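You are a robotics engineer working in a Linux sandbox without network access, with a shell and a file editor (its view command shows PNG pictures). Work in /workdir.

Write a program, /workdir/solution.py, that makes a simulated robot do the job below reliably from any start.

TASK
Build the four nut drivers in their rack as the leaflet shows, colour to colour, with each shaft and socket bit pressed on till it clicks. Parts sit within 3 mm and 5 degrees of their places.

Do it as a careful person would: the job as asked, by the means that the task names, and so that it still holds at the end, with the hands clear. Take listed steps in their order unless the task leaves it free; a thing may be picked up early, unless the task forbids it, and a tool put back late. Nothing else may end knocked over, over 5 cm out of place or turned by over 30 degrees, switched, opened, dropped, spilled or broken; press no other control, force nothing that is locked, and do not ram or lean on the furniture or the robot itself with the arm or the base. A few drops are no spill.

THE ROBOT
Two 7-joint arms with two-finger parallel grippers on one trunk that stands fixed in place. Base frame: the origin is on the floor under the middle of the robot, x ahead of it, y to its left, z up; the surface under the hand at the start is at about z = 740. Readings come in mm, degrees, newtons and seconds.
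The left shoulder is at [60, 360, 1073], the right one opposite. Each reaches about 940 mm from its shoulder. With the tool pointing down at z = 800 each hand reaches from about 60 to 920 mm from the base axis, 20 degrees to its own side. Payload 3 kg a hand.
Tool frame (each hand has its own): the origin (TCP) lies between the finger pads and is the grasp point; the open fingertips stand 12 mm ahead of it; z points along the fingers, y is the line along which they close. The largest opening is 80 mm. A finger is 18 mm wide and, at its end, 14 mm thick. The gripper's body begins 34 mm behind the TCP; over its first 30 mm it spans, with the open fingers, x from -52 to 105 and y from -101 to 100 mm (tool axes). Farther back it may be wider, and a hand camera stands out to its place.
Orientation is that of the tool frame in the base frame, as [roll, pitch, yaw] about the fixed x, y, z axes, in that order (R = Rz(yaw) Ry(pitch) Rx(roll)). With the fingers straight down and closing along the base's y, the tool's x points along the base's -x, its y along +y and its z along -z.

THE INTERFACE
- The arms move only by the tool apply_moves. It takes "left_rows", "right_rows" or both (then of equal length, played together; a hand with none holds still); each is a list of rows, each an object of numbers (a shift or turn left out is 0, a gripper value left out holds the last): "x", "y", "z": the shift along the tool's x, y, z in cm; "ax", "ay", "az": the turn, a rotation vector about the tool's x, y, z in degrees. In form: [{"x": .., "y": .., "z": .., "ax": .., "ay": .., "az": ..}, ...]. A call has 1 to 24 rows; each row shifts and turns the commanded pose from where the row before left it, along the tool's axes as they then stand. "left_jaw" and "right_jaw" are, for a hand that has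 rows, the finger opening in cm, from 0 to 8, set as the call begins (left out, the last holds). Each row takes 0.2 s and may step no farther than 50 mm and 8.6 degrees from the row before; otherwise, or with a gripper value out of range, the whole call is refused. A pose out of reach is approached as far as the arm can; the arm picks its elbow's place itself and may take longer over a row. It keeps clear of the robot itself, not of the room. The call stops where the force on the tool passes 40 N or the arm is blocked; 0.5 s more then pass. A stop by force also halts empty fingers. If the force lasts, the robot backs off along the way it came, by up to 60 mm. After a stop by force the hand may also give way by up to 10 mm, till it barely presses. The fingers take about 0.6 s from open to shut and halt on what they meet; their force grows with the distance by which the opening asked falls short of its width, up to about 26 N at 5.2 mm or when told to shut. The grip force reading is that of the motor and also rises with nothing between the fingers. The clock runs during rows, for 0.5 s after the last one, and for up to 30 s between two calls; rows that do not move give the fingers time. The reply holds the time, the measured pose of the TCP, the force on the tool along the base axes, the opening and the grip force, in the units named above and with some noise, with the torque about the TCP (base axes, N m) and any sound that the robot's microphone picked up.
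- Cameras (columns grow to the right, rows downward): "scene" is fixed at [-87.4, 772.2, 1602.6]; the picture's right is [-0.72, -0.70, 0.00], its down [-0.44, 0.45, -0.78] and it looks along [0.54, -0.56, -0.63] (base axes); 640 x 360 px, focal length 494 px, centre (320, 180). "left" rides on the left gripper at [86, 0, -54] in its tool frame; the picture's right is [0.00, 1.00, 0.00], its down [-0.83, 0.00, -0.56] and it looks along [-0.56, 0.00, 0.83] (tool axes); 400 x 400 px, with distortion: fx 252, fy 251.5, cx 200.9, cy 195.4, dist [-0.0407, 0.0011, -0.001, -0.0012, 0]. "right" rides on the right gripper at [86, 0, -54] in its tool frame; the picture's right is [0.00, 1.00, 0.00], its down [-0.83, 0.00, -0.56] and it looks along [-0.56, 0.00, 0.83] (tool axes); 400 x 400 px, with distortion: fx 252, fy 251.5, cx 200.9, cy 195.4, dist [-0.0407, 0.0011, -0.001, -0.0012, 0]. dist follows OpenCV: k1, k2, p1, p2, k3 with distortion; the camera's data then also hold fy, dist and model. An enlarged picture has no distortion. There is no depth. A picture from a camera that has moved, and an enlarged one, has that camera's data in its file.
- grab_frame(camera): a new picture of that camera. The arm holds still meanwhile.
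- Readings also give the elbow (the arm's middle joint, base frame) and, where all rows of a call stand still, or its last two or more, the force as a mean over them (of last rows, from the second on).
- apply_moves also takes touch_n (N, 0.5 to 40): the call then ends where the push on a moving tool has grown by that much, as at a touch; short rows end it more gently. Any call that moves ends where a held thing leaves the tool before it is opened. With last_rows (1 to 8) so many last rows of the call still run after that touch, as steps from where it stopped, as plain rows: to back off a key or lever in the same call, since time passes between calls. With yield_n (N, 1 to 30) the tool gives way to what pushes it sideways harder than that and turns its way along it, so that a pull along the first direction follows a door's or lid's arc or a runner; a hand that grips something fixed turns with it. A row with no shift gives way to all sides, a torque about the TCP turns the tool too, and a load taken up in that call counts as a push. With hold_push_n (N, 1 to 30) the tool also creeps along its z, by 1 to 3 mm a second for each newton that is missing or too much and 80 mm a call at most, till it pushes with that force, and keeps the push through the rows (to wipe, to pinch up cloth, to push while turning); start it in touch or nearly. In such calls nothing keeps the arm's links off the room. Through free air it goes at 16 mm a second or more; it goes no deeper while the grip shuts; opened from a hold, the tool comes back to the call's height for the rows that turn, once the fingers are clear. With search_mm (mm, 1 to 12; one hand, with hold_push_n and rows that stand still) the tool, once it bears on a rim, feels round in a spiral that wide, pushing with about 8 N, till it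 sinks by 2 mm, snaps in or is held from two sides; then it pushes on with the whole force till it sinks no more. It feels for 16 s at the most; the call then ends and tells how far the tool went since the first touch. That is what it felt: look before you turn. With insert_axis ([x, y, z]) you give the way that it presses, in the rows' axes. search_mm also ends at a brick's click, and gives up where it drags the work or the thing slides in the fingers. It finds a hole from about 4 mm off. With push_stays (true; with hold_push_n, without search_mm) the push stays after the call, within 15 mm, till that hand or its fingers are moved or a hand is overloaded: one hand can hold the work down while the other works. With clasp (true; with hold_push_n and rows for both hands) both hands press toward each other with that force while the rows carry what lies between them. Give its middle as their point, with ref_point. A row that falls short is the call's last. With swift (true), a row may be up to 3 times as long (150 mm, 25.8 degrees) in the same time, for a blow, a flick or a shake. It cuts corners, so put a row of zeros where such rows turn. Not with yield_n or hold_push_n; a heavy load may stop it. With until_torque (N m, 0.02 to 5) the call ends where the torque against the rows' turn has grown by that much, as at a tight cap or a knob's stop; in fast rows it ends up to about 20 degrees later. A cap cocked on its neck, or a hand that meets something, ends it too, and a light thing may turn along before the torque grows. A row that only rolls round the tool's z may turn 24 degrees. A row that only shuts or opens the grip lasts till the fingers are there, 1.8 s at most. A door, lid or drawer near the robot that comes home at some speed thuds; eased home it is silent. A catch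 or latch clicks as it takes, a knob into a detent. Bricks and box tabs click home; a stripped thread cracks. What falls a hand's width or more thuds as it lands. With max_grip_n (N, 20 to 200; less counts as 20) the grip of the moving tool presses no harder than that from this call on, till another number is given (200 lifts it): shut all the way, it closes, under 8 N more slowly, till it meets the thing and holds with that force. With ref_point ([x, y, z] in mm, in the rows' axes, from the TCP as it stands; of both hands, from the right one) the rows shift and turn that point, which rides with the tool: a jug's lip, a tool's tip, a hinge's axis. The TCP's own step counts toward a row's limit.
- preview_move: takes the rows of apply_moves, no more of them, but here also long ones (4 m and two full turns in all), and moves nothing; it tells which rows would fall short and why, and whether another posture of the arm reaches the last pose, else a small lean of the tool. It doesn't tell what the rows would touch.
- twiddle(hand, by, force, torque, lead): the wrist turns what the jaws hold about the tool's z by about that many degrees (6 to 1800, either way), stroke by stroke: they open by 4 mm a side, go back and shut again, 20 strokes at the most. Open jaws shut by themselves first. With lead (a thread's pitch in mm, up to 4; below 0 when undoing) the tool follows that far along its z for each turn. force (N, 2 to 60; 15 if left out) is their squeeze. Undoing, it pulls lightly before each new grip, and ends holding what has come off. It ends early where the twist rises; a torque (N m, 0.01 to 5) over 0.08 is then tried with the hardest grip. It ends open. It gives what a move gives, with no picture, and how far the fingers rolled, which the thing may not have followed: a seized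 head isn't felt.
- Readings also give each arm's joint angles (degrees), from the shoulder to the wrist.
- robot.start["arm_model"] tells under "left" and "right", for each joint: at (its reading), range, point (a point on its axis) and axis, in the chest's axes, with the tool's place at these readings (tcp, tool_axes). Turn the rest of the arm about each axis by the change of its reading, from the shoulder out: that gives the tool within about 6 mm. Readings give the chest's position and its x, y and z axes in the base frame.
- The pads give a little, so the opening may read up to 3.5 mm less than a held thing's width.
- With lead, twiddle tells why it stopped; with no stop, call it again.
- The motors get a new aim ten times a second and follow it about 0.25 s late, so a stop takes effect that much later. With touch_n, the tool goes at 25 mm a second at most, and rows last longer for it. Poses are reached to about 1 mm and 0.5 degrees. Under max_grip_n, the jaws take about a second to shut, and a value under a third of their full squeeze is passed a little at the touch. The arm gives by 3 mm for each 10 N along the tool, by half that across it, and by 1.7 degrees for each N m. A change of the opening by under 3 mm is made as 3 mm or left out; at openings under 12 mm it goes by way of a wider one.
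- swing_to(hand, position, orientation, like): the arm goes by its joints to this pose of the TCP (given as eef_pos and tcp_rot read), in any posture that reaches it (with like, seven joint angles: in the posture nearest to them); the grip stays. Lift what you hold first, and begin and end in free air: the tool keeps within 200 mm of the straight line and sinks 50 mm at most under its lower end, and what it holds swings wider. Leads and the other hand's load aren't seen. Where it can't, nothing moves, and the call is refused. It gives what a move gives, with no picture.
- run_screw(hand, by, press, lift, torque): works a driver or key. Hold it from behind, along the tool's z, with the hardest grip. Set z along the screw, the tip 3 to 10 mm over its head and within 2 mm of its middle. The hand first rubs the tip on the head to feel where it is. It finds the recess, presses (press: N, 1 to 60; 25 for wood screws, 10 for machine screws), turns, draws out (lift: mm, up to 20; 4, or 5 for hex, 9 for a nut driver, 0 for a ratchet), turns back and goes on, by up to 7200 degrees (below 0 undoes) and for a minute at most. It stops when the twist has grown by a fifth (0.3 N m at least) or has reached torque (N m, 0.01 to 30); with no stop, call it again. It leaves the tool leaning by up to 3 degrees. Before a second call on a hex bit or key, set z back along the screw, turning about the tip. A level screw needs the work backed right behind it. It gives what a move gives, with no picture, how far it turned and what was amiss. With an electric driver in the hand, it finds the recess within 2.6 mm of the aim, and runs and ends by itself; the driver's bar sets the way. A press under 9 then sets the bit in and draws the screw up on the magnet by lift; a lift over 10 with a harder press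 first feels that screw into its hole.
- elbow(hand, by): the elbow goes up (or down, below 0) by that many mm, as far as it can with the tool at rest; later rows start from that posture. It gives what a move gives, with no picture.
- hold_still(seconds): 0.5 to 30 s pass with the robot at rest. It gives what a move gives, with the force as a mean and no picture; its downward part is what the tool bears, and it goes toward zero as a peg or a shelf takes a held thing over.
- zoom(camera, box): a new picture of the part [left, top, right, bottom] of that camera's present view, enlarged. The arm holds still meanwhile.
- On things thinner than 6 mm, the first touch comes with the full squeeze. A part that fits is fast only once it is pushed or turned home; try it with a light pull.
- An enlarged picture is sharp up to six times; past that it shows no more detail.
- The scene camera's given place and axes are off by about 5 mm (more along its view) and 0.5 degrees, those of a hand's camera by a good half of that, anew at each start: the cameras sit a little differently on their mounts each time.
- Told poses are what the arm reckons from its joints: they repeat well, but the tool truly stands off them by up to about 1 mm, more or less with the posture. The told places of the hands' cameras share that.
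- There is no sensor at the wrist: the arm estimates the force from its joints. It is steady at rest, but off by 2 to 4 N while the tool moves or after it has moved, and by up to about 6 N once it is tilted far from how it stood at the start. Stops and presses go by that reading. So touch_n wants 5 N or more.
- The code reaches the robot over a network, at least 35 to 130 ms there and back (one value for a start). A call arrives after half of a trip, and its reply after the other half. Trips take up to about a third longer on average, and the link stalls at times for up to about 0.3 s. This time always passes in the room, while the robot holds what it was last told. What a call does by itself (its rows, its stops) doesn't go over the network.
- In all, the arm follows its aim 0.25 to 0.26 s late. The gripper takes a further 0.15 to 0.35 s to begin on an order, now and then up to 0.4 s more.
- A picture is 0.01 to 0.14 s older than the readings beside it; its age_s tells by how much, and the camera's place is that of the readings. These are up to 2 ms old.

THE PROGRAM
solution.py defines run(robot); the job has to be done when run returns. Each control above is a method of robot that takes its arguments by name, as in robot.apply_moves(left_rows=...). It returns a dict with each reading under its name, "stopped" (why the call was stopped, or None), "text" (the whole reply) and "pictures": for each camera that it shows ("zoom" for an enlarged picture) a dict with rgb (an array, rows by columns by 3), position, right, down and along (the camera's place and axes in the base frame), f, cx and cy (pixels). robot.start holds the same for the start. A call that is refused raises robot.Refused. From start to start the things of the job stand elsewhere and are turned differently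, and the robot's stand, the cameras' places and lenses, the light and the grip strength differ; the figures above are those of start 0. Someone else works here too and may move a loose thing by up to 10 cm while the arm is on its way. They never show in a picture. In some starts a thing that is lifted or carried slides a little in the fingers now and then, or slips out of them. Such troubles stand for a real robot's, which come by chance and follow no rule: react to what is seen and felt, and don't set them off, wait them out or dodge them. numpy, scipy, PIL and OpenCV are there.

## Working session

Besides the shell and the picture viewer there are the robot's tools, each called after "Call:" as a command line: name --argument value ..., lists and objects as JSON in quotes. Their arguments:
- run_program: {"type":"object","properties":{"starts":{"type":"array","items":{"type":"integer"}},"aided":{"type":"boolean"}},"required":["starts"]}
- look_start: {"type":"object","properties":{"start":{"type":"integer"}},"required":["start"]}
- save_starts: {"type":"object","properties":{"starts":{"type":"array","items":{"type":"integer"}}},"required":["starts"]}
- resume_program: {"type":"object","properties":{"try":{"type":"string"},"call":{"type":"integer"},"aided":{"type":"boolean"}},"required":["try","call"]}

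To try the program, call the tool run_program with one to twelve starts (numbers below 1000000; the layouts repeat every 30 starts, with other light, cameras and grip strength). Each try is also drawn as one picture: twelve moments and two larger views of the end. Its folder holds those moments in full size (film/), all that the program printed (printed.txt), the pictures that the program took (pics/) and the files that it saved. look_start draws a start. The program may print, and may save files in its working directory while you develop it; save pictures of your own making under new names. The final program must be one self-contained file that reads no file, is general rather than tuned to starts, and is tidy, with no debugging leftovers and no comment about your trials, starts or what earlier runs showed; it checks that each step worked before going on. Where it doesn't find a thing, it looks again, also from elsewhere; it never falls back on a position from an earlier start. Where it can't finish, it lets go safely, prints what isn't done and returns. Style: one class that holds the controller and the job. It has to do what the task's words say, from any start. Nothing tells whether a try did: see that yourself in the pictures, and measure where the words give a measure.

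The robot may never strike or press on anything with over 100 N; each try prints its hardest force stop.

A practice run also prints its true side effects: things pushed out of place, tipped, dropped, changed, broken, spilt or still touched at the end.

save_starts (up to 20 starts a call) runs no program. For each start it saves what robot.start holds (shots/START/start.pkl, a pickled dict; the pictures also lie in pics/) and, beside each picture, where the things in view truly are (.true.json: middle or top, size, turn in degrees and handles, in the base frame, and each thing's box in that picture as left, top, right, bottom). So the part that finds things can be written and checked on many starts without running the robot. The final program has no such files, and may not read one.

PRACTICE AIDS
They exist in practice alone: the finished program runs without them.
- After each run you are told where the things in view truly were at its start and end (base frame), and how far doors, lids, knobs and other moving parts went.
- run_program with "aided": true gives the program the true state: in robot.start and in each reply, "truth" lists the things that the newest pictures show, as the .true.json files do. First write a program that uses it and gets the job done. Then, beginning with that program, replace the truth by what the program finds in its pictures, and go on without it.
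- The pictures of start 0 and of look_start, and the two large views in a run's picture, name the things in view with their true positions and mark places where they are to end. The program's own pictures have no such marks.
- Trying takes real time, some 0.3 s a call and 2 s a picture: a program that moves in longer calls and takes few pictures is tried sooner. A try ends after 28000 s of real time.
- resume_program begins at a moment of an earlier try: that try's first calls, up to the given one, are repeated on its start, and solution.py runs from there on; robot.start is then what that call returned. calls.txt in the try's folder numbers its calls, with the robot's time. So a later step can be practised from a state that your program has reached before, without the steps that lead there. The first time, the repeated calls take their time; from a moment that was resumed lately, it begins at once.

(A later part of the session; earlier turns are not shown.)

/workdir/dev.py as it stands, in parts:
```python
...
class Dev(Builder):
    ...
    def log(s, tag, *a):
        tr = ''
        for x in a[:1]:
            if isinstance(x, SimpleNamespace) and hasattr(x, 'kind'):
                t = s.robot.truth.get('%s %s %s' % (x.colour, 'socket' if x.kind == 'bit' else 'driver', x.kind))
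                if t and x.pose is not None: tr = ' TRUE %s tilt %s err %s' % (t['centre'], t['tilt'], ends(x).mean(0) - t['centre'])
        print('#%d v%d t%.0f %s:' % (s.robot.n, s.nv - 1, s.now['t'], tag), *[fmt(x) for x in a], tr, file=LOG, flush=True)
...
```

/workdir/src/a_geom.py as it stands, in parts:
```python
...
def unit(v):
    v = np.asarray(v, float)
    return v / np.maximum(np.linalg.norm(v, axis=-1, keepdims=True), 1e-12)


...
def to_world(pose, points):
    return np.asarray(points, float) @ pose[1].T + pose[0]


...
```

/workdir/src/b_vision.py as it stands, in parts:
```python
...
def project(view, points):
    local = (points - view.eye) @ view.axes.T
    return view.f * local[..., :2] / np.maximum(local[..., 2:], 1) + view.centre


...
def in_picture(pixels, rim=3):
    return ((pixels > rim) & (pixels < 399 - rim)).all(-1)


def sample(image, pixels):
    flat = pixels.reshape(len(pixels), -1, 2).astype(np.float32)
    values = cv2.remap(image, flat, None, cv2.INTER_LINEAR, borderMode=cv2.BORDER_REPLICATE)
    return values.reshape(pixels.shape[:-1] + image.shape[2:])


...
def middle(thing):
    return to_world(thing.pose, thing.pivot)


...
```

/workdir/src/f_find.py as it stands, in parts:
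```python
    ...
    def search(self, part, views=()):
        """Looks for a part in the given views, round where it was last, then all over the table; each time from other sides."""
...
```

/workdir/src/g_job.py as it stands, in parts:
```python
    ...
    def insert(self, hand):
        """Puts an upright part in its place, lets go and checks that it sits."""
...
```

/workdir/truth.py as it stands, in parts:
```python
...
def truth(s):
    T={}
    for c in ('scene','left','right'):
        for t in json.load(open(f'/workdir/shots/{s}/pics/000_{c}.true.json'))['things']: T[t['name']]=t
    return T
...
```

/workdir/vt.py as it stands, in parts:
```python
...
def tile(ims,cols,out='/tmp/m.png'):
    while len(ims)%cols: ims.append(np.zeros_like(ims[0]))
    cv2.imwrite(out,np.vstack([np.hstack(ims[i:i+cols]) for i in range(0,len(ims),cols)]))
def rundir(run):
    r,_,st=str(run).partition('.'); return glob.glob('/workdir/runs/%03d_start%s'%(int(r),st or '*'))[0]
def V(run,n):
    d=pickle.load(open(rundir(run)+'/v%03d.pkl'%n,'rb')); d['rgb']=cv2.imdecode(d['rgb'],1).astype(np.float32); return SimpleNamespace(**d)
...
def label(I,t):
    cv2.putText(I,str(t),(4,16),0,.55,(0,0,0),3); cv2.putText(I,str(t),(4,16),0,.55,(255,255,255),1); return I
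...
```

View /workdir/runs/029_start89/film.png

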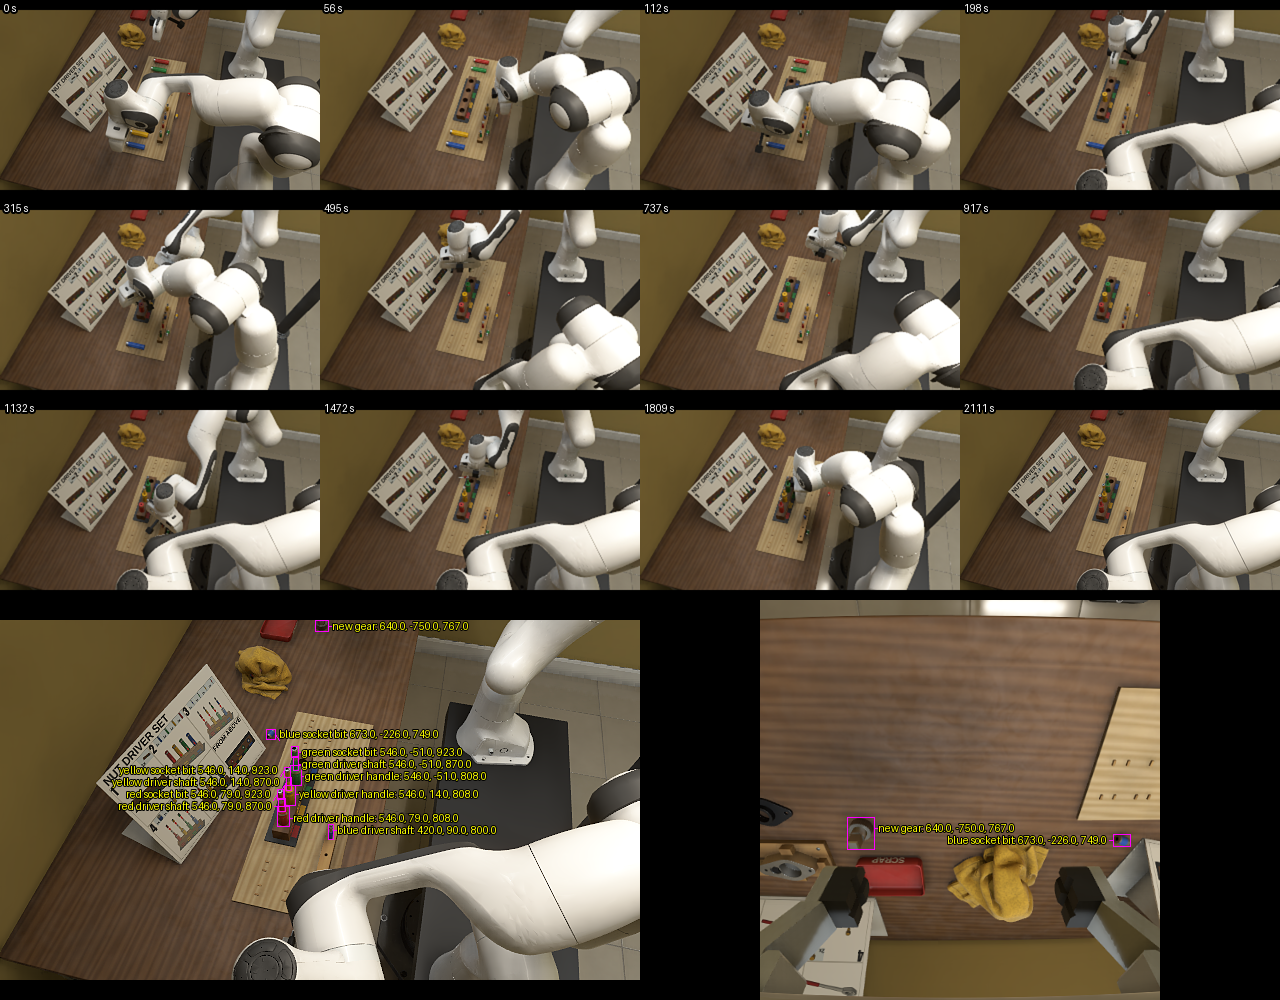

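```bash
cd /workdir; cat > ds.py <<'EOF'
import sys,re,glob,pickle
from vt import *
def nums(s): return np.array([float(x) for x in re.findall(r'-?\d+\.?\d*',s)])
rows=[]
for r in sys.argv[1:]:
  for d in sorted(glob.glob('/workdir/runs/%03d_start*'%int(r))):
    run='%d.%s'%(int(r),d.split('start')[-1]); L=open(d+'/log.txt').read().split('\n')
    vs=sorted(glob.glob(d+'/v*.pkl'))
    if len(vs)<25: continue
    B=V(run,20).world['board'][0]*(1,1,0); cur=None; phase=''
    for i,l in enumerate(L):
        m=re.search(r'plan: <(\w+) (\w+).*?> (\w+) (\w+)',l)
        if m: cur=m.group(1,2); phase='lift' if m.group(4)=='True' else 'aside'; at=nums(l.split('loose')[1])[:3]
        if ' meeting:' in l: phase='to meet'; meet=nums(l.split('meeting:')[1])[:3]
        if ' offered:' in l: phase='to dock'
        if ' observer:' in l: phase='docked'
        if 'slipped out' in l and 'SETBACK' in l:
            forced=any('DROP' in x for x in L[max(0,i-2):i])
            p=None
            if forced:
                x=[x for x in L[i-2:i] if 'DROP' in x][0]; p=nums(x.split('TRUE')[1])[:3]
            n=int(re.search(r' v(\d+)',l).group(1)); name='%s %s %s'%(cur[0],'socket' if cur[1]=='bit' else 'driver',cur[1])
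            try: W=V(run,n+1).world
            except Exception: continue
            if p is None: p=middle(W['parts'][cur[1],cur[0]])*(1,1,0)
            end=None; out='?'
            for x in L[i+1:]:
                if re.search(r'found: <%s %s'%cur,x) and 'TRUE' in x: end=nums(x.split('TRUE')[1])[:4]; out='ok'; break
                if 'nowhere' in x or ' plan:' in x: out='lost' if 'nowhere' in x else 'inplace'; break
            if out=='ok':
                for x in L[i+1:]:
                    if 'no hand gets' in x: out='STUCK'; break
                    if ' shove:' in x: out='shove'; break
                    if ' grip:' in x: break
            if end is None:
                t=V(run,min(n+12,len(vs)-1)).truth.get(name); end=np.array(t['centre']+[t['tilt']])
            print('%-6s %5s %s %-6s %-7s from %-18s to %-22s d %3.0f %s'%(run,l.split()[0],'F' if forced else 'N',cur[1],phase,(p-B).round().astype(int),(end-[*B,0]).round().astype(int),np.linalg.norm((end[:3]-p)[:2]),out))
EOF
python ds.py 26 27 28 29 > /tmp/ds.txt; wc -l /tmp/ds.txt; sort -k4,4 -k5,5 -s /tmp/ds.txt | sed 's/  */ /g'
```

```text
176 /tmp/ds.txt
28.66 #499 F bit aside from [-104 11 823] to [-104 9 757 90] d 2 ok
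28.66 #660 F bit aside from [ 13 -320 804] to [-153 -372 746 90] d 174 ok
28.71 #660 F bit aside from [-52 102 831] to [-45 93 758 90] d 11 ok
28.74 #715 F bit aside from [-54 -74 933] to [-54 -74 757 90] d 0 ok
28.75 #422 F bit aside from [-115 -86 805] to [-115 -86 756 90] d 0 ok
28.75 #527 F bit aside from [-22 -46 942] to [-22 -45 757 90] d 1 ok
28.76 #64 F bit aside from [ 75 30 831] to [ 76 28 760 90] d 2 ok
29.60 #623 F bit aside from [ -24 -113 828] to [ -63 -107 755 90] d 39 ok
29.60 #642 F bit aside from [ -80 -209 811] to [ -93 -199 755 90] d 16 ok
29.76 #71 F bit aside from [ 76 31 831] to [ 76 7 760 90] d 24 ok
29.76 #974 F bit aside from [ -65 -283 786] to [ -65 -284 756 90] d 1 ok
29.77 #57 N bit aside from [-64 -14 0] to [-95 11 761 180] d 39 ok
29.78 #533 N bit aside from [-36 -74 0] to [-34 -76 757 90] d 2 ok
29.78 #553 F bit aside from [ -35 -108 916] to [ -33 -126 761 180] d 18 ok
29.80 #639 F bit aside from [-153 109 862] to [-154 109 747 90] d 1 ok
29.83 #561 F bit aside from [124 301 914] to [403 113 750 90] d 336 lost
29.86 #546 N bit aside from [-96 -28 0] to [-98 -28 756 90] d 2 ok
29.86 #647 F bit aside from [-42 42 918] to [-41 44 756 90] d 2 ok
29.86 #709 F bit aside from [-93 -27 866] to [-94 -26 756 90] d 1 ok
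29.87 #731 F bit aside from [ -68 -135 913] to [ -68 -135 758 90] d 0 ok
29.89 #1040 F bit aside from [-27 22 886] to [-32 -5 756 90] d 27 ok
29.80 #832 N bit lift from [ 0 -28 0] to [-12 -29 761 0] d 12 ok
29.86 #959 N bit lift from [-89 -17 0] to [-95 -25 756 90] d 10 ok
26.11 #535 N bit to meet from [-64 10 0] to [-61 -50 756 90] d 61 ok
26.11 #592 N bit to meet from [-140 120 0] to [-225 39 53 90] d 118 lost
26.26 #492 N bit to dock from [-30 35 0] to [-32 31 761 0] d 4 lost
26.3 #443 N bit to dock from [13 45 0] to [ 11 51 766 0] d 6 lost
26.7 #456 N bit to dock from [-52 -24 0] to [-52 -24 761 0] d 1 lost
27.43 #484 N bit to meet from [ -41 -181 0] to [ -42 -176 761 180] d 5 ok
27.43 #727 N bit to meet from [ -47 -148 0] to [ -56 -149 761 180] d 9 ok
27.54 #402 N bit to meet from [ 134 -148 0] to [ 212 -194 747 90] d 91 ok
27.54 #688 N bit to meet from [ 19 302 0] to [ 1 298 761 0] d 18 ok
28.60 #524 F bit to meet from [ 15 -300 872] to [ 14 -291 756 90] d 9 ok
28.60 #634 F bit to dock from [ 33 -114 955] to [ 32 -115 807 0] d 1 STUCK
28.60 #655 F bit to meet from [ -65 -232 831] to [ -65 -297 755 90] d 65 ok
28.60 #679 F bit to meet from [ -2 -309 865] to [ 33 -383 746 90] d 82 ok
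28.63 #657 F bit to dock from [ 32 39 986] to [-26 61 758 90] d 62 ok
28.66 #541 F bit to dock from [ 41 -35 965] to [-76 -46 757 90] d 118 ok
28.66 #638 F bit to meet from [ -6 -305 850] to [ 152 -355 746 90] d 166 ok
28.66 #783 F bit to dock from [ 38 -117 970] to [ 38 -117 807 0] d 0 STUCK
28.67 #604 N bit to meet from [ -34 -167 0] to [-63 32 755 90] d 201 ok
28.67 #702 N bit to dock from [ 31 -328 0] to [ -14 -162 758 90] d 172 ok
28.67 #723 F bit to meet from [ 62 -171 901] to [ 39 -203 758 90] d 39 ok
28.70 #681 F bit to meet from [ -13 -167 899] to [ -56 -201 758 90] d 55 ok
28.70 #702 F bit to meet from [ -52 -205 877] to [-318 -255 9 90] d 271 lost
28.71 #494 F bit to meet from [-77 7 991] to [ -8 47 757 90] d 80 ok
28.71 #561 F bit to meet from [ 2 -163 915] to [ -54 -178 755 90] d 58 ok
28.75 #506 F bit to meet from [ 119 -162 882] to [ 111 -103 757 90] d 60 ok
28.76 #617 F bit to dock from [-21 41 979] to [-20 41 761 0] d 1 lost
28.77 #461 F bit to meet from [-29 -93 916] to [-58 -93 757 90] d 29 ok
28.77 #504 F bit to meet from [ -29 -119 901] to [ -65 -104 757 90] d 39 ok
28.78 #562 F bit to meet from [-90 -48 811] to [-157 -60 747 90] d 68 ok
28.78 #653 F bit to meet from [ -13 -154 860] to [ -64 -140 757 90] d 53 ok
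28.80 #589 F bit to dock from [ 29 105 962] to [-177 162 748 90] d 214 ok
29.60 #414 F bit to meet from [ -7 -338 799] to [ -2 -336 747 90] d 5 ok
29.60 #486 F bit to meet from [ 74 -205 894] to [ 87 -228 757 90] d 26 ok
29.60 #599 F bit to dock from [ 33 -56 983] to [ 3 -56 760 116] d 30 ok
29.70 #756 F bit to dock from [ 40 -61 958] to [ 40 -61 807 0] d 0 STUCK
29.70 #939 F bit to meet from [-135 -37 911] to [-128 -49 751 62] d 14 ok
29.70 #997 N bit to dock from [ 17 -14 0] to [ 15 -21 766 0] d 7 STUCK
29.76 #1130 F bit to dock from [ 29 -63 980] to [-45 62 761 0] d 145 ok
29.77 #600 F bit to meet from [ -76 -128 829] to [-126 -133 752 55] d 50 ok
29.77 #621 N bit to meet from [-138 -109 0] to [-198 -90 746 90] d 63 ok
29.77 #647 F bit to meet from [-10 154 936] to [-39 161 755 90] d 30 STUCK
29.78 #467 F bit to meet from [-90 -49 810] to [-114 -45 756 90] d 24 ok
29.78 #690 F bit to meet from [ -64 -295 811] to [ -64 -295 758 90] d 0 ok
29.80 #790 F bit to meet from [-62 56 923] to [ -7 61 761 0] d 55 ok
29.83 #503 F bit to meet from [ 14 275 952] to [182 247 747 90] d 170 ok
29.83 #541 F bit to dock from [ 56 99 959] to [129 309 747 90] d 222 ok
29.85 #556 F bit to meet from [ -2 -300 878] to [ 25 -417 747 90] d 120 ok
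29.85 #816 F bit to meet from [-124 -173 895] to [-183 -171 752 180] d 59 ok
29.86 #523 N bit to meet from [-92 -59 0] to [-79 -16 756 90] d 46 ok
29.86 #588 N bit to dock from [ 68 138 0] to [ 62 163 756 90] d 25 ok
29.86 #688 F bit to meet from [ -14 -155 858] to [ -63 -118 756 90] d 61 ok
29.86 #762 F bit to dock from [ 66 130 994] to [131 28 748 90] d 121 STUCK
29.87 #401 F bit to meet from [ 52 -356 794] to [ 53 -356 747 90] d 1 ok
29.87 #493 F bit to dock from [ 40 -57 959] to [ 40 -57 807 0] d 0 STUCK
29.89 #979 N bit to meet from [-109 -29 0] to [-112 -9 756 90] d 21 ok
29.89 #1019 F bit to dock from [ 31 105 969] to [-12 85 756 90] d 47 ok
28.74 #149 F handle aside from [-53 -10 822] to [-54 -10 762 90] d 1 ok
28.74 #345 F handle aside from [ -64 -231 825] to [ -74 -231 771 103] d 10 ok
29.77 #144 F handle aside from [-97 290 865] to [-92 286 762 89] d 6 ok
26.16 #344 N handle docked from [46 33 0] to [150 -65 753 90] d 143 STUCK
29.76 #301 F handle docked from [-151 388 995] to [-180 464 753 90] d 81 ok
27.54 #209 N handle lift from [ 40 274 0] to [ 44 273 762 90] d 5 ok
29.70 #55 N handle lift from [ 40 208 0] to [ 30 207 762 90] d 10 ok
29.77 #385 N handle lift from [ 1 -169 0] to [ -5 -179 762 90] d 12 ok
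29.80 #134 N handle lift from [ 41 -209 0] to [ 34 -210 762 90] d 6 ok
26.11 #280 N handle to meet from [-30 0 0] to [-30 -2 795 0] d 2 ok
26.7 #161 N handle to meet from [-29 -60 0] to [ -28 -111 762 90] d 51 ok
27.38 #63 N handle to meet from [ 48 187 0] to [ 52 180 762 90] d 8 ok
27.43 #168 N handle to meet from [ 38 -278 0] to [ 42 -277 762 90] d 4 ok
27.58 #164 N handle to meet from [ 35 -281 0] to [ 5 -271 763 91] d 32 ok
28.60 #164 F handle to meet from [ 20 -253 858] to [ -43 -224 762 90] d 69 ok
28.63 #111 F handle to meet from [ 27 -198 822] to [ 19 -200 764 93] d 8 ok
28.63 #176 F handle to meet from [ 22 -259 847] to [ 32 -247 762 90] d 16 ok
28.63 #196 F handle to meet from [ 20 -241 850] to [ 44 -237 762 90] d 24 ok
28.66 #247 F handle to dock from [ 19 276 943] to [ 15 340 758 98] d 64 ok
28.67 #67 F handle to meet from [ 68 123 897] to [ 37 169 762 90] d 55 ok
28.67 #172 F handle to meet from [ 21 -184 866] to [ -36 -112 762 90] d 92 ok
28.67 #193 F handle to meet from [ -11 -118 861] to [ -66 -100 762 90] d 58 ok
28.70 #76 F handle to dock from [ 48 46 876] to [ 48 47 841 0] d 1 inplace
28.70 #100 F handle to meet from [ 18 -154 878] to [ -39 -114 762 90] d 70 ok
28.70 #119 F handle to meet from [ -36 -120 822] to [ -35 -125 762 90] d 5 ok
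28.70 #136 N handle to meet from [ -46 -117 0] to [ -42 -112 762 90] d 6 ok
28.74 #80 F handle to dock from [ 57 70 884] to [-113 -17 762 89] d 191 ok
28.74 #269 F handle to meet from [ 23 289 839] to [ 8 267 764 93] d 27 ok
28.74 #388 F handle to dock from [ 61 -233 897] to [ -41 -308 762 90] d 127 ok
28.75 #154 F handle to meet from [ 19 -245 867] to [ -40 -226 762 90] d 62 ok
28.75 #226 F handle to meet from [ 29 277 809] to [ 26 276 762 90] d 3 ok
28.76 #115 F handle to dock from [ 42 30 872] to [ 44 32 808 0] d 3 inplace
28.76 #231 F handle to meet from [ 19 204 879] to [ 51 183 765 87] d 38 ok
28.77 #108 F handle to dock from [ 69 115 897] to [135 118 759 99] d 66 ok
28.77 #156 F handle to dock from [ 62 92 890] to [131 96 760 100] d 69 ok
28.77 #191 F handle to meet from [ 78 58 887] to [140 31 753 90] d 68 ok
28.77 #214 F handle to meet from [ 22 -173 854] to [ 23 -176 762 90] d 3 ok
28.78 #227 F handle to meet from [ 30 278 813] to [ 24 275 762 90] d 7 ok
28.80 #70 F handle to meet from [ 49 166 874] to [-25 211 765 94] d 87 ok
28.80 #122 N handle to meet from [ -86 -257 0] to [-172 -521 753 89] d 278 ok
28.80 #170 F handle to meet from [ -78 -382 838] to [ -77 -336 758 83] d 46 ok
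28.80 #210 F handle to dock from [ 34 -87 872] to [ 126 -114 761 101] d 96 ok
28.80 #325 F handle to meet from [ 19 297 853] to [-26 197 762 90] d 110 STUCK
28.80 #366 F handle to dock from [ 52 -16 938] to [143 45 758 96] d 110 ok
29.60 #154 F handle to meet from [ 20 -253 858] to [ -56 -223 762 90] d 82 ok
29.70 #93 F handle to dock from [ 48 46 876] to [ -7 49 787 129] d 55 ok
29.70 #174 F handle to meet from [ 35 81 913] to [-19 208 762 90] d 138 ok
29.70 #197 F handle to meet from [ 10 190 869] to [ 13 180 762 90] d 10 ok
29.76 #114 F handle to meet from [ 67 124 872] to [190 104 753 90] d 125 shove
29.77 #78 F handle to meet from [ 32 204 842] to [ 26 208 762 90] d 7 ok
29.77 #121 F handle to meet from [-27 249 861] to [-33 257 762 90] d 10 ok
29.77 #165 F handle to meet from [-13 199 895] to [-36 179 762 90] d 30 STUCK
29.77 #370 N handle to meet from [ 25 -180 0] to [ -5 -182 762 90] d 30 ok
29.78 #199 F handle to meet from [ 29 278 814] to [ 25 275 762 90] d 5 ok
29.80 #72 F handle to meet from [ 50 166 874] to [-11 153 762 90] d 62 ok
29.80 #155 F handle to meet from [ 49 -171 873] to [ -17 -120 762 90] d 83 ok
29.80 #193 F handle to dock from [ 34 -65 896] to [ 34 -70 841 0] d 5 ok
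29.80 #293 N handle to meet from [ 19 293 0] to [-34 343 758 83] d 72 ok
29.80 #318 F handle to meet from [ 2 321 854] to [-214 592 13 90] d 347 lost
29.82 #83 F handle to meet from [ 69 120 898] to [146 198 758 97] d 110 ok
29.82 #105 F handle to meet from [ 74 131 892] to [ 30 184 762 90] d 69 ok
29.82 #129 F handle to meet from [ 68 121 893] to [143 172 759 98] d 91 ok
29.82 #166 F handle to dock from [ 54 61 880] to [ 55 64 841 0] d 3 ok
29.82 #246 F handle to dock from [ 43 -42 875] to [ 30 4 808 90] d 48 inplace
29.82 #267 F handle to meet from [ 21 -143 884] to [ -29 -176 762 90] d 60 ok
29.83 #160 F handle to meet from [ 26 -243 840] to [ 14 -226 762 90] d 21 ok
29.83 #251 F handle to dock from [ 42 -58 941] to [-49 -42 762 90] d 92 ok
29.86 #138 F handle to dock from [ 32 -72 884] to [ 31 -72 841 0] d 1 ok
29.86 #216 N handle to dock from [ 27 -197 0] to [ 54 -175 764 87] d 35 ok
29.86 #309 F handle to dock from [ 38 -31 941] to [-82 -22 762 90] d 120 ok
29.89 #62 F handle to meet from [ 29 209 836] to [ 26 209 762 90] d 3 ok
29.89 #215 N handle to meet from [ 19 296 0] to [ 29 832 13 90] d 536 lost
29.76 #731 F shaft aside from [-39 -20 871] to [-37 -19 756 85] d 2 ok
29.85 #470 N shaft aside from [ -47 -290 0] to [ -72 -295 755 90] d 26 ok
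29.89 #647 N shaft aside from [-26 130 0] to [-41 128 774 61] d 15 ok
29.89 #810 N shaft aside from [ 45 -204 0] to [ 52 -147 755 90] d 58 shove
28.70 #328 F shaft docked from [ -93 417 1011] to [-101 398 746 90] d 21 ok
28.60 #273 F shaft lift from [-33 49 908] to [-71 16 755 90] d 50 shove
28.74 #563 F shaft lift from [ -1 -23 988] to [-23 -68 755 90] d 50 ok
28.76 #370 N shaft lift from [-80 159 0] to [-81 160 800 0] d 1 ok
28.78 #394 F shaft lift from [ -5 -11 979] to [-19 28 755 90] d 41 shove
28.80 #464 F shaft lift from [-81 211 964] to [-80 211 800 0] d 1 ok
29.60 #270 F shaft lift from [-33 50 908] to [-32 50 797 0] d 1 ok
29.70 #436 F shaft lift from [-46 142 953] to [-62 126 793 27] d 23 STUCK
29.70 #521 F shaft lift from [ 4 -49 933] to [-63 -95 755 90] d 81 ok
29.76 #709 F shaft lift from [-73 77 961] to [-13 74 779 54] d 60 ok
29.78 #357 F shaft lift from [ -7 -8 976] to [-52 -22 755 90] d 47 ok
29.80 #528 F shaft lift from [ 7 43 1011] to [ 8 43 802 0] d 1 ok
29.82 #513 F shaft lift from [-72 157 880] to [-364 97 52 90] d 298 lost
29.85 #283 F shaft lift from [-36 129 962] to [ 1 178 755 90] d 61 STUCK
29.89 #625 F shaft lift from [-38 137 905] to [-44 124 775 60] d 14 ok
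28.60 #458 F shaft to meet from [-95 -90 807] to [-102 -91 755 90] d 7 ok
28.70 #367 F shaft to dock from [ 38 85 941] to [-53 92 755 90] d 91 shove
29.76 #749 N shaft to meet from [-46 -20 0] to [-113 -25 755 90] d 67 ok
29.89 #695 F shaft to meet from [ -2 -308 870] to [ 52 -323 746 90] d 56 shove
29.89 #793 F shaft to dock from [ 26 -209 928] to [ 42 -201 756 91] d 18 ok
29.89 #873 F shaft to meet from [ -9 -115 894] to [-70 -79 755 90] d 71 ok
```

```bash
cd /workdir; grep -n "def meeting" -A28 src/g_job.py; cat > /tmp/t.py <<'EOF'
import sys; sys.path.insert(0,'/workdir')
from vt import *
ims=[]
for run in ('29.89','29.80','29.83','29.77'):
    B=V(run,20).world['board']
    x,y=np.meshgrid(np.arange(560,-400,-3.),np.arange(800,-900,-3.),indexing='ij')
    P=to_world(B,np.stack([x,y,0*x-9],-1)); acc=np.zeros(x.shape+(3,),np.float32); best=np.full(x.shape,-1.)
    for f in sorted(glob.glob(rundir(run)+'/v*.pkl')):
        v=V(run,int(f[-7:-4]))
        if v.f>300: continue
        px=project(v,P); ok=in_picture(px)&((P-v.eye)@v.axes[2]>50)&(px[...,1]<255)
        w=np.where(ok,-unit(P-v.eye)[...,2],-1); m=w>best; acc[m]=sample(v.rgb,px)[m]; best[m]=w[m]
    I=np.ascontiguousarray(acc[...,::-1]).astype(np.uint8)
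    for g in range(-800,801,100): cv2.line(I,((800-g)//3,0),((800-g)//3,8),(0,255,255),1)
    for g in range(-400,561,100): cv2.line(I,(0,(560-g)//3),(8,(560-g)//3),(0,255,255),1)
    ims.append(label(cv2.resize(I,None,fx=1.4,fy=1.4),run+str(B[0].round())))
tile(ims,2)
EOF
python /tmp/t.py
```

```text
249:    def meeting(self, giver, opening):
250-        """The best poses for a hand to hold out its part to the other one: low, near, and well back from the table's edge."""
251-        part, grip = self.held[giver].part, self.held[giver].grip
252-        x, y, z, heading, pitch = grid(range(-130, 71, 50), range(-360, 361, 60), (135, 160, 190, 230, 270, 310), (90, 70, 50), (88, 75, 60))
253-        poses = to_world(self.board, np.column_stack([x, y, z])), turn(EZ, -SIDE[giver] * heading) @ turn(EY, -pitch) @ DOWN
254-        detour = sum(np.linalg.norm((poses[0] - end)[:, :2], axis=1) for end in (self.pose(giver)[0], self.seat(part)))
255-        room, merits = np.concatenate([self.ground(), self.things()]), []
256-        for side in (1, -1):
257-            takes = compose(compose(poses, grip), (SIZES[part.kind].top_grip * EZ, frame(-EZ, side * np.cross(EZ, grip[1][1]))))
258-            gaps = np.minimum(clearance(self.hand_solids(giver, poses), room),
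259-                              clearance(solids(takes, gripper_boxes(opening)), room))
260-            merit = -z / 25 + np.minimum(x, 0) / 25 - detour / 100 - angle(takes[1][..., 2], -EZ) / 15 + gaps / 10
261-            merit = self.ease(giver, poses, np.where(gaps > 25, merit, -np.inf), room, 1200)
262-            merits.append(self.ease(OTHER[giver], takes, merit, room, 300))
263-        merit, result = np.max(merits, 0), np.full(len(x), -np.inf)
264-        for k in ranked(merit, 40):
265-            way = merit[k] > result.max() and self.route(giver, some(poses, k))
266-            if way:
267-                corners = np.array([self.pose(giver)[0], way[0][0], way[1][0], poses[0][k]])
268-                result[k] = merit[k] - (corners[:, 2].max() - corners[3, 2] + corners[[0, 3], 0].min() - corners[:, 0].min()) / 25
269-        self.log('meeting', best_of(poses, result)[:1], result.max())
270-        return best_of(poses, result)
271-
272-    def check_grip(self, hand):
273-        """Looks how far a held part has slid along its own axis; returns the view."""
274-        pose, hold = self.pose(hand), self.held[hand]
275-        part = hold.part
276-        part.pose = compose(pose, hold.grip)
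277-        view, axis, merits = self.close_up(hand, ends(part), 22), part.pose[1][:, 2], {}
```

View /tmp/m.png

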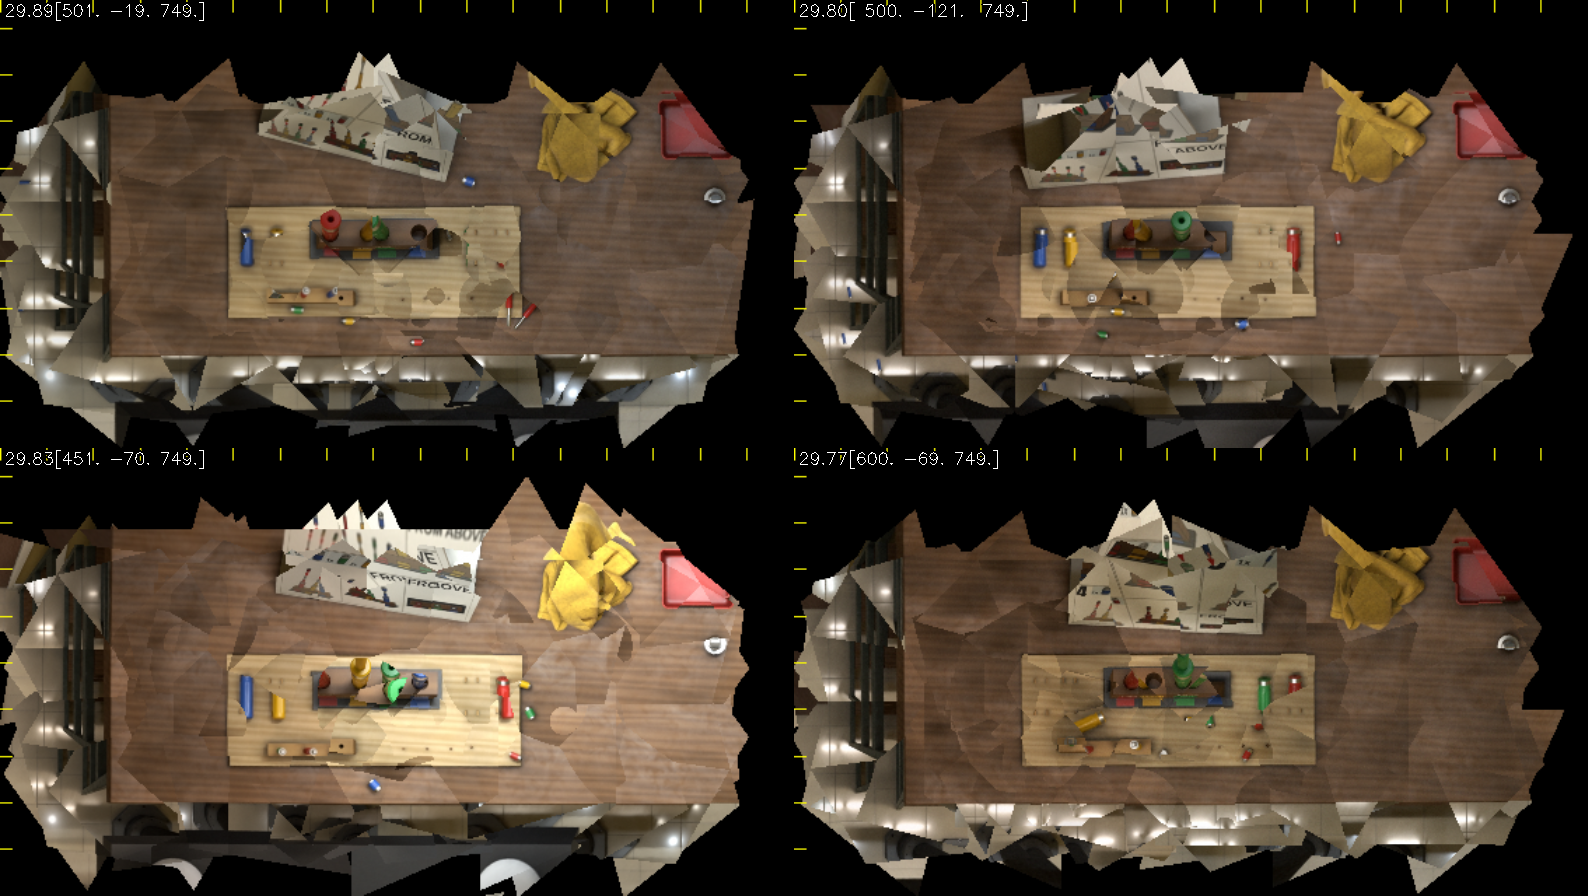

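```bash
cd /workdir; python sm.py 29.76 112 480 'plan:|SETBACK|DROP|found|shove|rack:|touch|compare|refit|sits' | cut -c1-230 | sed 's/np.float64//g'
```

```text
#112 v34 t198 DROP: <yellow handle held [625.7 290.1 761.7] ax [1. -0. -0.0] m [(0.8)]> left ([668.3 203.1 881.7] [-167.9 72.5 120.8]) TRUE [667.0, 203.0, 872.0] tilt 17 err [-36.2 87.1 -110.2]
#114 v34 t201 SETBACK: build it slipped out of the fingers
#121 v37 t212 found: <yellow handle [790.0 188.9 753.] ax [-0.0 -1. -0.] m [(0.7), (0.7)]> TRUE [790.0, 183.0, 753.0] tilt 90 err [-0.2 1.0 -0.]
#121 v37 t212 shove: <yellow handle loose [790.0 188.9 753.] ax [-0.0 -1. -0.] m [(0.8)]> [left ([773.6 124.9 757.0] [180. -30. -3.9]) [0.0 1. 0.] [-12.0 84.1 0.]] TRUE [790.0, 183.0, 753.0] tilt 90 err [-0.2 1.0 -0.]
#124 v38 t221 refit: <yellow handle loose [788.7 187.4 752.9] ax [-0.0 -1. -0.0] m [(0.8)]> ([792.8 229.9 753.] [-179.5 -90. -94.4]) TRUE [790.0, 183.0, 753.0] tilt 90 err [-1.6 -0.5 -0.1]
#124 v38 t221 refit: <yellow handle loose [788.7 187.4 752.9] ax [-0.0 -1. -0.0] m [(0.8)]> ([792.6 227.9 753.] [-179.5 -90. -94.4]) TRUE [790.0, 183.0, 753.0] tilt 90 err [-1.5 -0.5 -0.1]
#131 v38 t234 shoved: left [761.8 204.0 759.9] [180.0 -30.3 -4.1] F [-0.1 -1.1 1.1] w 0.0
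#147 v41 t254 found: <yellow handle [799.7 260.8 753.] ax [-0.3 -0.9 0.] m [(0.6), (0.7)]> TRUE [799.0, 257.0, 753.0] tilt 90 err [-0.9 -0.8 -0.]
#147 v41 t254 shove: <yellow handle loose [799.7 260.8 753.] ax [-0.3 -0.9 0.] m [(0.8)]> [left ([777.4 199.7 754.2] [-180. 0. 160.]) [0.3 0.9 -0.] [-11.2 129.5 0.]] TRUE [799.0, 257.0, 753.0] tilt 90 err [-0.9 -0.8 -0.]
#151 v42 t263 refit: <yellow handle loose [800.4 262.2 752.9] ax [-0.3 -0.9 -0.0] m [(0.8)]> ([813.7 299.3 752.9] [0.6 -90. 69.3]) TRUE [799.0, 257.0, 753.0] tilt 90 err [-0.3 0.5 -0.0]
#151 v42 t263 refit: <yellow handle loose [800.4 262.1 752.9] ax [-0.3 -0.9 -0.0] m [(0.8)]> ([814.1 300.3 752.9] [0.6 -90. 69.3]) TRUE [799.0, 257.0, 753.0] tilt 90 err [-0.2 0.4 -0.0]
#156 v42 t278 shoved: left [766.6 331.9 753.7] [179.8 0.0 159.9] F [-1.5 -1.9 -0.9] w 0.0
#168 v45 t295 found: <yellow handle [812.7 332.4 753.] ax [-0.3 -0.9 -0.] m [(0.6), (0.8)]> TRUE [811.0, 327.0, 753.0] tilt 90 err [-0.1 0.7 -0.]
#168 v45 t295 shove: <yellow handle loose [812.7 332.4 753.] ax [-0.3 -0.9 -0.] m [(0.8)]> [left ([786.3 272.9 755.8] [180. 12. 158.3]) [0.3 0.9 0.] [48.0 120.7 0.]] TRUE [811.0, 327.0, 753.0] tilt 90 err [-0.1 0.7 -0.]
#171 v46 t300 refit: <yellow handle loose [813.9 331.8 752.9] ax [-0.3 -0.9 -0.] m [(0.8)]> ([827.8 370.5 753.] [-179.6 -90. -112.1]) TRUE [811.0, 327.0, 753.0] tilt 90 err [1.1 0.2 -0.0]
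#171 v46 t300 refit: <yellow handle loose [814. 331.8 752.9] ax [-0.3 -0.9 -0.0] m [(0.8)]> ([827.6 370.0 753.] [-179.6 -90. -112.1]) TRUE [811.0, 327.0, 753.0] tilt 90 err [1.2 0.1 -0.0]
#176 v46 t314 shoved: left [835.5 392.6 756.2] [-179.9 12.2 158.4] F [-0.1 -1.6 0.8] w 0.0
#187 v49 t326 found: <yellow handle [852.7 455.9 753.] ax [-0.1 -0.9 -0.] m [(0.9), (0.8)]> TRUE [852.0, 451.0, 753.0] tilt 90 err [0.1 -0.0 -0.]
#187 v49 t326 plan: <yellow handle loose [852.7 455.9 753.] ax [-0.1 -0.9 -0.] m [(0.8)]> left True -1.4 ([851.0 442.0 754.9] [180. -0. 83.]) 38.0 55.0 [55. 0. 2.] TRUE [852.0, 451.0, 753.0] tilt 90 err [0.1 -0.0 -0.]
#191 v50 t333 refit: <yellow handle loose [852.5 454.4 752.8] ax [-0.1 -0.9 -0.0] m [(0.8)]> ([857.7 496.6 753.0] [-179.5 -90. -97.5]) TRUE [852.0, 451.0, 753.0] tilt 90 err [-0.1 -1.4 -0.2]
#191 v50 t333 refit: <yellow handle loose [852.5 454.4 752.8] ax [-0.1 -0.9 -0.0] m [(0.8)]> ([857.6 495.6 753.0] [-179.5 -90. -97.5]) TRUE [852.0, 451.0, 753.0] tilt 90 err [-0.1 -1.4 -0.2]
#222 v55 t379 compare: <yellow handle held [646.5 109.6 853.5] ax [0. 0. 1.] m [(0.3), (0.7)]> <dark rack [642.9 116.8 794.9] ax [0. 0. 1.] m [(0.2), (0.8)]> [[0.8 -0.8 0.0] [-1.8 2.1 0.6]] 
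#225 v55 t383 touch 39.5: right [642.1 118.8 873.9] [-179.8 0.4 -134.9] F [1.2 -0.9 2.1] w 25.0 STOP5
#230 v58 t385 compare: <yellow handle held [641.6 116.9 851.6] ax [0. -0.0 1.] m [(0.4), (0.7)]> <dark rack [641.9 119.2 794.9] ax [0. 0. 1.] m [(0.3), (0.9)]> [[0.7 -0.6 0.0] [-1.3 1.2 0.4]
#233 v58 t390 touch 38.5: right [641.2 122.0 874.2] [-179.8 -0.1 -134.9] F [2.8 -2.0 0.5] w 25.0 STOP7
#238 v61 t392 compare: <yellow handle held [643.2 117.8 853.7] ax [-0. -0. 1.] m [(0.0), (0.7)]> <dark rack [645.0 114.4 794.9] ax [0. 0. 1.] m [(0.0), (0.7)]> [[0.0 -0.0 0.0] [-1.3 1.7 1.1]
#243 v61 t397 touch 40.1: right [642.0 116.4 874.0] [-179.9 0.2 -135.1] F [2.5 1.3 0.7] w 25.0 STOP6
#244 v61 t398 SETBACK: build it does not go in
#256 v63 t415 refit: <yellow handle loose [563.6 72.7 789.9] ax [-0.0 0. 1.] m [(0.8)]> ([564.4 69.0 749.] [-0. 0. 0.4]) TRUE [563.0, 73.0, 795.0] tilt 0 err [0.6 -0.2 -0.0]
#265 v66 t430 found: <yellow handle [562.0 71.3 790.] ax [0. 0. 1.] m [(0.8), (0.7)]> TRUE [563.0, 73.0, 795.0] tilt 0 err [-0.9 -1.6 -0.]
#265 v66 t430 plan: <yellow handle loose [562.0 71.3 790.] ax [0. 0. 1.] m [(0.8)]> left True 1.8 ([562.0 71.3 830.] [-180. -0. -180.]) 38.0 81 [-0. 0. 81.] TRUE [563.0, 73.0, 795.0] tilt 0 err [-0.9 -1.6 -0.]
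#270 v67 t437 refit: <yellow handle loose [563.5 73.2 789.9] ax [-0.0 -0. 1.] m [(0.7)]> ([562.0 71.3 749.] [-0. 0. -3.3]) TRUE [563.0, 73.0, 795.0] tilt 0 err [0.4 0.2 -0.0]
#283 v70 t454 compare: <yellow handle held [652.4 109.4 842.5] ax [0. 0. 1.] m [(0.1), (0.7)]> <dark rack [643.6 117.2 795.] ax [-0. 0. 1.] m [(0.3), (0.8)]> [[0.0 0.0 -0.0] [-0.3 -0.0 0.0]]
#290 v70 t462 touch 30.5: left [637.4 118.9 876.8] [179.8 -0.1 134.9] F [-0.2 -0.7 1.6] w 25.0 STOP4
#295 v73 t464 compare: <yellow handle held [638.6 116.2 845.6] ax [0.0 -0. 1.] m [(0.7), (0.7)]> <dark rack [645.3 111.9 795.0] ax [0. -0. 1.] m [None, (0.2)]> [[-0.3 -0.4 -0.1] [-1.1 -1.4 1.4]] TRUE 
#299 v73 t470 DROP: <yellow handle held [638.6 116.2 845.6] ax [0.0 -0. 1.] m [(0.7), (0.7)]> left ([450.9 465.4 1030.1] [177.1 -1.2 171.]) TRUE [449.0, 467.0, 995.0] tilt 3 err [189.6 -350.8 -144.4]
#301 v73 t473 SETBACK: build it slipped out of the fingers
#308 v76 t482 found: <yellow handle [421.2 537.3 753.] ax [-0.3 0.9 0.] m [(0.8), (0.7)]> TRUE [420.0, 543.0, 753.0] tilt 90 err [-0.5 -0.9 0.]
#308 v76 t482 plan: <yellow handle loose [421.2 537.3 753.] ax [-0.3 0.9 0.] m [(0.7), (0.7)]> left True -0.1 ([416.1 550.4 755.] [-180. 0. -68.8]) 38.0 55.0 [55. 0. 2.] TRUE [420.0, 543.0, 753.0] tilt 90 err [
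#312 v77 t492 refit: <yellow handle loose [421.0 539.1 752.9] ax [-0.3 0.9 0.] m [(0.7)]> ([436.0 499.1 752.9] [-0.4 -90. -68.4]) TRUE [420.0, 543.0, 753.0] tilt 90 err [-0.7 0.8 -0.0]
#312 v77 t492 refit: <yellow handle loose [421.0 539.1 752.9] ax [-0.3 0.9 0.] m [(0.7)]> ([435.5 500.5 752.9] [-0.4 -90. -68.4]) TRUE [420.0, 543.0, 753.0] tilt 90 err [-0.7 0.8 -0.0]
#344 v82 t539 compare: <yellow handle held [645.6 108.6 853.8] ax [0.0 0.0 1.] m [(0.3), (0.7)]> <dark rack [641.6 114.2 794.9] ax [0. 0. 1.] m [(0.2), (0.8)]> [[0.7 -0.6 0.1] [-1.9 1.2 0.6]
#350 v82 t545 touch 39.9: right [641.2 116.3 876.2] [180.0 0.2 -135.0] F [1.3 0.1 -0.4] w 25.0 STOP4
#355 v85 t547 compare: <yellow handle held [640.7 113.4 850.7] ax [0.0 0. 1.] m [(0.4), (0.7)]> <dark rack [639.9 119.4 794.9] ax [0. 0. 1.] m [(0.3), (0.9)]> [[0.6 -0.4 0.1] [-1.7 0.0 -0.0]
#358 v85 t551 touch 37.4: right [639.6 122.4 876.2] [-179.9 0.6 -135.1] F [0.5 0.0 1.5] w 25.0 STOP7
#363 v88 t553 compare: <yellow handle held [645.1 119.5 852.8] ax [0. -0. 1.] m [(0.0), (0.7)]> <dark rack [646.4 115.3 794.9] ax [-0. 0. 1.] m [(0.0), (0.8)]> [[-0.0 0.0 0.0] [-0.5 0.0 0.0]
#366 v88 t557 touch 39.2: right [641.5 118.1 875.8] [-179.5 0.7 -135.1] F [1.0 0.3 1.8] w 25.0 STOP5
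#367 v88 t558 SETBACK: build it does not go in
#379 v90 t574 refit: <yellow handle loose [564.4 14.6 789.9] ax [-0.0 0. 1.] m [(0.8)]> ([565.3 8.9 749.] [-0. 0. 0.5]) TRUE [564.0, 15.0, 795.0] tilt 0 err [0.3 -0.3 -0.0]
#379 v90 t574 plan: <green handle loose [626.8 -130.4 761.9] ax [1. 0. 0.0] m [(0.8)]> right True -6.5 ([640.8 -130.4 764.0] [180. 0.6 -179.9]) 38.0 55.0 [55. -0. 2.] TRUE [620.0, -111.0, 762.0] tilt 90 err [11.8 -19.4 -
#384 v91 t580 refit: <green handle loose [618.1 -126.6 761.9] ax [1. -0.0 0.0] m [(0.1)]> ([585.8 -130.5 761.4] [-0.1 -89.4 -179.8]) TRUE [620.0, -111.0, 762.0] tilt 90 err [3.1 -15.7 -0.0]
#384 v91 t580 refit: <green handle loose [618.1 -126.6 761.7] ax [1. -0.0 0.0] m [(0.1)]> ([574.3 -130.5 761.3] [-0.1 -89.4 -179.8]) TRUE [620.0, -111.0, 762.0] tilt 90 err [3.1 -15.8 -0.1]
#384 v91 t580 SETBACK: build it is not where it was
#392 v94 t595 found: <green handle [616.1 -110.7 761.9] ax [1. -0.0 -0.] m [(0.8), (0.8)]> TRUE [620.0, -111.0, 762.0] tilt 90 err [1.1 0.2 -0.0]
#392 v94 t595 plan: <green handle loose [616.1 -110.7 761.9] ax [1. -0.0 -0.] m [(0.1)]> right True -3.9 ([630.1 -112.0 768.3] [170. -0. 179.]) 38.0 55.0 [55. 0. 6.5] TRUE [620.0, -111.0, 762.0] tilt 90 err [1.1 0.2 -0.0
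#396 v95 t601 refit: <green handle loose [616. -110.6 761.8] ax [1. -0.0 -0.0] m [(0.9)]> ([575.1 -109.9 762.0] [-179.8 -90. -1.2]) TRUE [620.0, -111.0, 762.0] tilt 90 err [1. 0.2 -0.2]
#396 v95 t601 refit: <green handle loose [616. -110.6 761.8] ax [1. -0.0 -0.0] m [(0.9)]> ([575.1 -109.9 762.0] [-179.8 -90. -1.2]) TRUE [620.0, -111.0, 762.0] tilt 90 err [1. 0.2 -0.2]
#425 v100 t643 compare: <green handle held [651.2 45.5 843.7] ax [-0.0 0. 1.] m [(0.2), (0.8)]> <dark rack [651.5 41.3 794.9] ax [-0. -0. 1.] m [(0.3), (0.3)]> [[0.5 0.3 0.1] [-2.1 -0.4 -0.3
#429 v100 t648 touch 30.6: left [646.7 43.3 876.2] [-179.7 -0.4 135.0] F [0.5 -0.8 0.4] w 25.6 STOP4
#434 v103 t651 compare: <green handle held [649.8 39.6 845.4] ax [0.0 0.0 1.] m [(0.6), (0.8)]> <dark rack [640.0 51.5 794.9] ax [-0. 0. 1.] m [(0.3), (0.7)]> [[0.6 0.4 0.0] [-2.5 -2.6 0.7]]
#438 v103 t656 touch 30.6: left [636.3 54.6 876.3] [179.4 -0.3 135.0] F [-1.1 -1.5 -0.3] w 25.6 STOP3
#443 v106 t658 compare: <green handle held [637.7 52.6 846.3] ax [0.0 -0. 1.] m [(0.7), (0.8)]> <dark rack [645.0 47.6 794.9] ax [0. 0. 1.] m [None, (0.2)]> [[-0.0 -0.0 -0.1] [-1.4 -3.2 1.4]] TRUE [63
#451 v108 t670 refit: <dark rack [638.4 193.2 794.9] ax [0. 0. 1.] m [(0.8)]> ([637.2 99.1 749.] [0. 0. 0.])
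#451 v108 t670 refit: <dark rack [638.0 129.9 794.9] ax [0. 0. 1.] m [(0.8)]> ([637.2 99.1 749.] [0. 0. 0.])
#451 v108 t670 refit: <dark rack [637.1 66.3 794.9] ax [0. 0. 1.] m [(0.7)]> ([637.2 99.1 749.] [0. 0. 0.])
#451 v108 t670 refit: <dark rack [637.0 2.4 795.] ax [0. -0. 1.] m [(0.7)]> ([637.2 99.1 749.] [0. 0. 0.])
#451 v108 t670 rack: ([637.6 97.9 749.] [0. 0. -0.4]) ([637.2 99.1 749.] [0. 0. 0.]) 4 5.5
#451 v108 t670 SETBACK: build its place does not look as it should
#461 v111 t686 compare: <green handle held [633.7 68.0 848.0] ax [0. 0. 1.] m [(0.6), (0.7)]> <dark rack [637.1 64.7 794.9] ax [0. 0. 1.] m [(0.7), (0.9)]> [[-0.4 -0.5 0.1] [-0.5 -0.6 0.1]] 
#465 v111 t694 touch -0.2: left [637.8 65.7 843.3] [179.4 -0.2 135.1] F [0.4 -1.0 -0.3] w 25.6 STOP18
#469 v112 t697 sits: <green handle [638.1 65.7 802.9] ax [-0.0 -0.0 1.] m [(0.8)]> [1.3 1.3 -0.0] TRUE [637.0, 67.0, 808.0] tilt 0 err [1.0 -1.4 -0.0]
#469 v112 t697 plan: <red handle loose [627.3 -195.1 761.9] ax [1. 0. 0.0] m [(0.8)]> right True 0.7 ([641.3 -195.0 764.1] [180. 0.9 -179.7]) 38.0 55.0 [55. -0. 2.] TRUE [619.0, -175.0, 762.0] tilt 90 err [13.3 -20.1 -0.
#475 v113 t707 refit: <red handle loose [626.1 -190.6 761.9] ax [1. -0.0 0.0] m [(0.0)]> ([586.3 -195.3 761.2] [-0.1 -89.1 -179.6]) TRUE [619.0, -175.0, 762.0] tilt 90 err [12.1 -15.6 -0.0]
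#475 v113 t707 refit: <red handle loose [618.0 -189.5 761.7] ax [1. 0.0 0.0] m [(0.1)]> ([575.3 -195.3 761.0] [-0.1 -89.1 -179.6]) TRUE [619.0, -175.0, 762.0] tilt 90 err [4.0 -14.5 -0.2]
#475 v113 t707 SETBACK: build it is not where it was
```

```bash
cd /workdir; cat > moved.py <<'EOF'
import sys,glob,pickle
from vt import *
for r in sys.argv[1:]:
  for d in sorted(glob.glob('/workdir/runs/%03d_start*'%int(r))):
    last={}; out=[]
    for f in sorted(glob.glob(d+'/v*.pkl')):
        v=pickle.load(open(f,'rb')); T=v['truth']
        for k in ('driver board','driver rack','nut driver leaflet','yellow t-shirt'):
            if k in T:
                c=np.array(T[k]['centre'][:2]+[T[k]['yaw']])
                if k in last and abs(c-last[k][0]).max()>2.5: out.append('%s v%d-%d %s'%(k.split()[-1],last[k][1],v['n'],c-last[k][0]))
                if k not in last or abs(c-last[k][0]).max()>2.5: last[k]=c,v['n']
                else: last[k]=last[k][0],v['n']
    if out: print(d.split('/')[-1],out)
EOF
python moved.py 24 25 26 27 28 29
```

```text
Traceback (most recent call last):
  File "/workdir/moved.py", line 10, in <module>
    c=np.array(T[k]['centre'][:2]+[T[k]['yaw']])
                                   ~~~~^^^^^^^
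KeyError: 'yaw'
```

```bash
cd /workdir; sed -i "s/\[T\[k\]\['yaw'\]\]/[T[k].get('yaw',0)]/" moved.py; python moved.py 24 25 26 27 28 29
```

```text
028_start80 ['leaflet v82-83 [5. 0. 0.]']
029_start76 ['board v38-39 [-9. 21. -1.]', 'rack v38-39 [-8. 18. -1.]']
029_start82 ['rack v186-187 [ 6.  2. -2.]']
029_start85 ['board v111-112 [-8. -1.  1.]', 'rack v111-112 [-7.  0.  1.]']
029_start89 ['rack v243-244 [-1.  3.  0.]']
```

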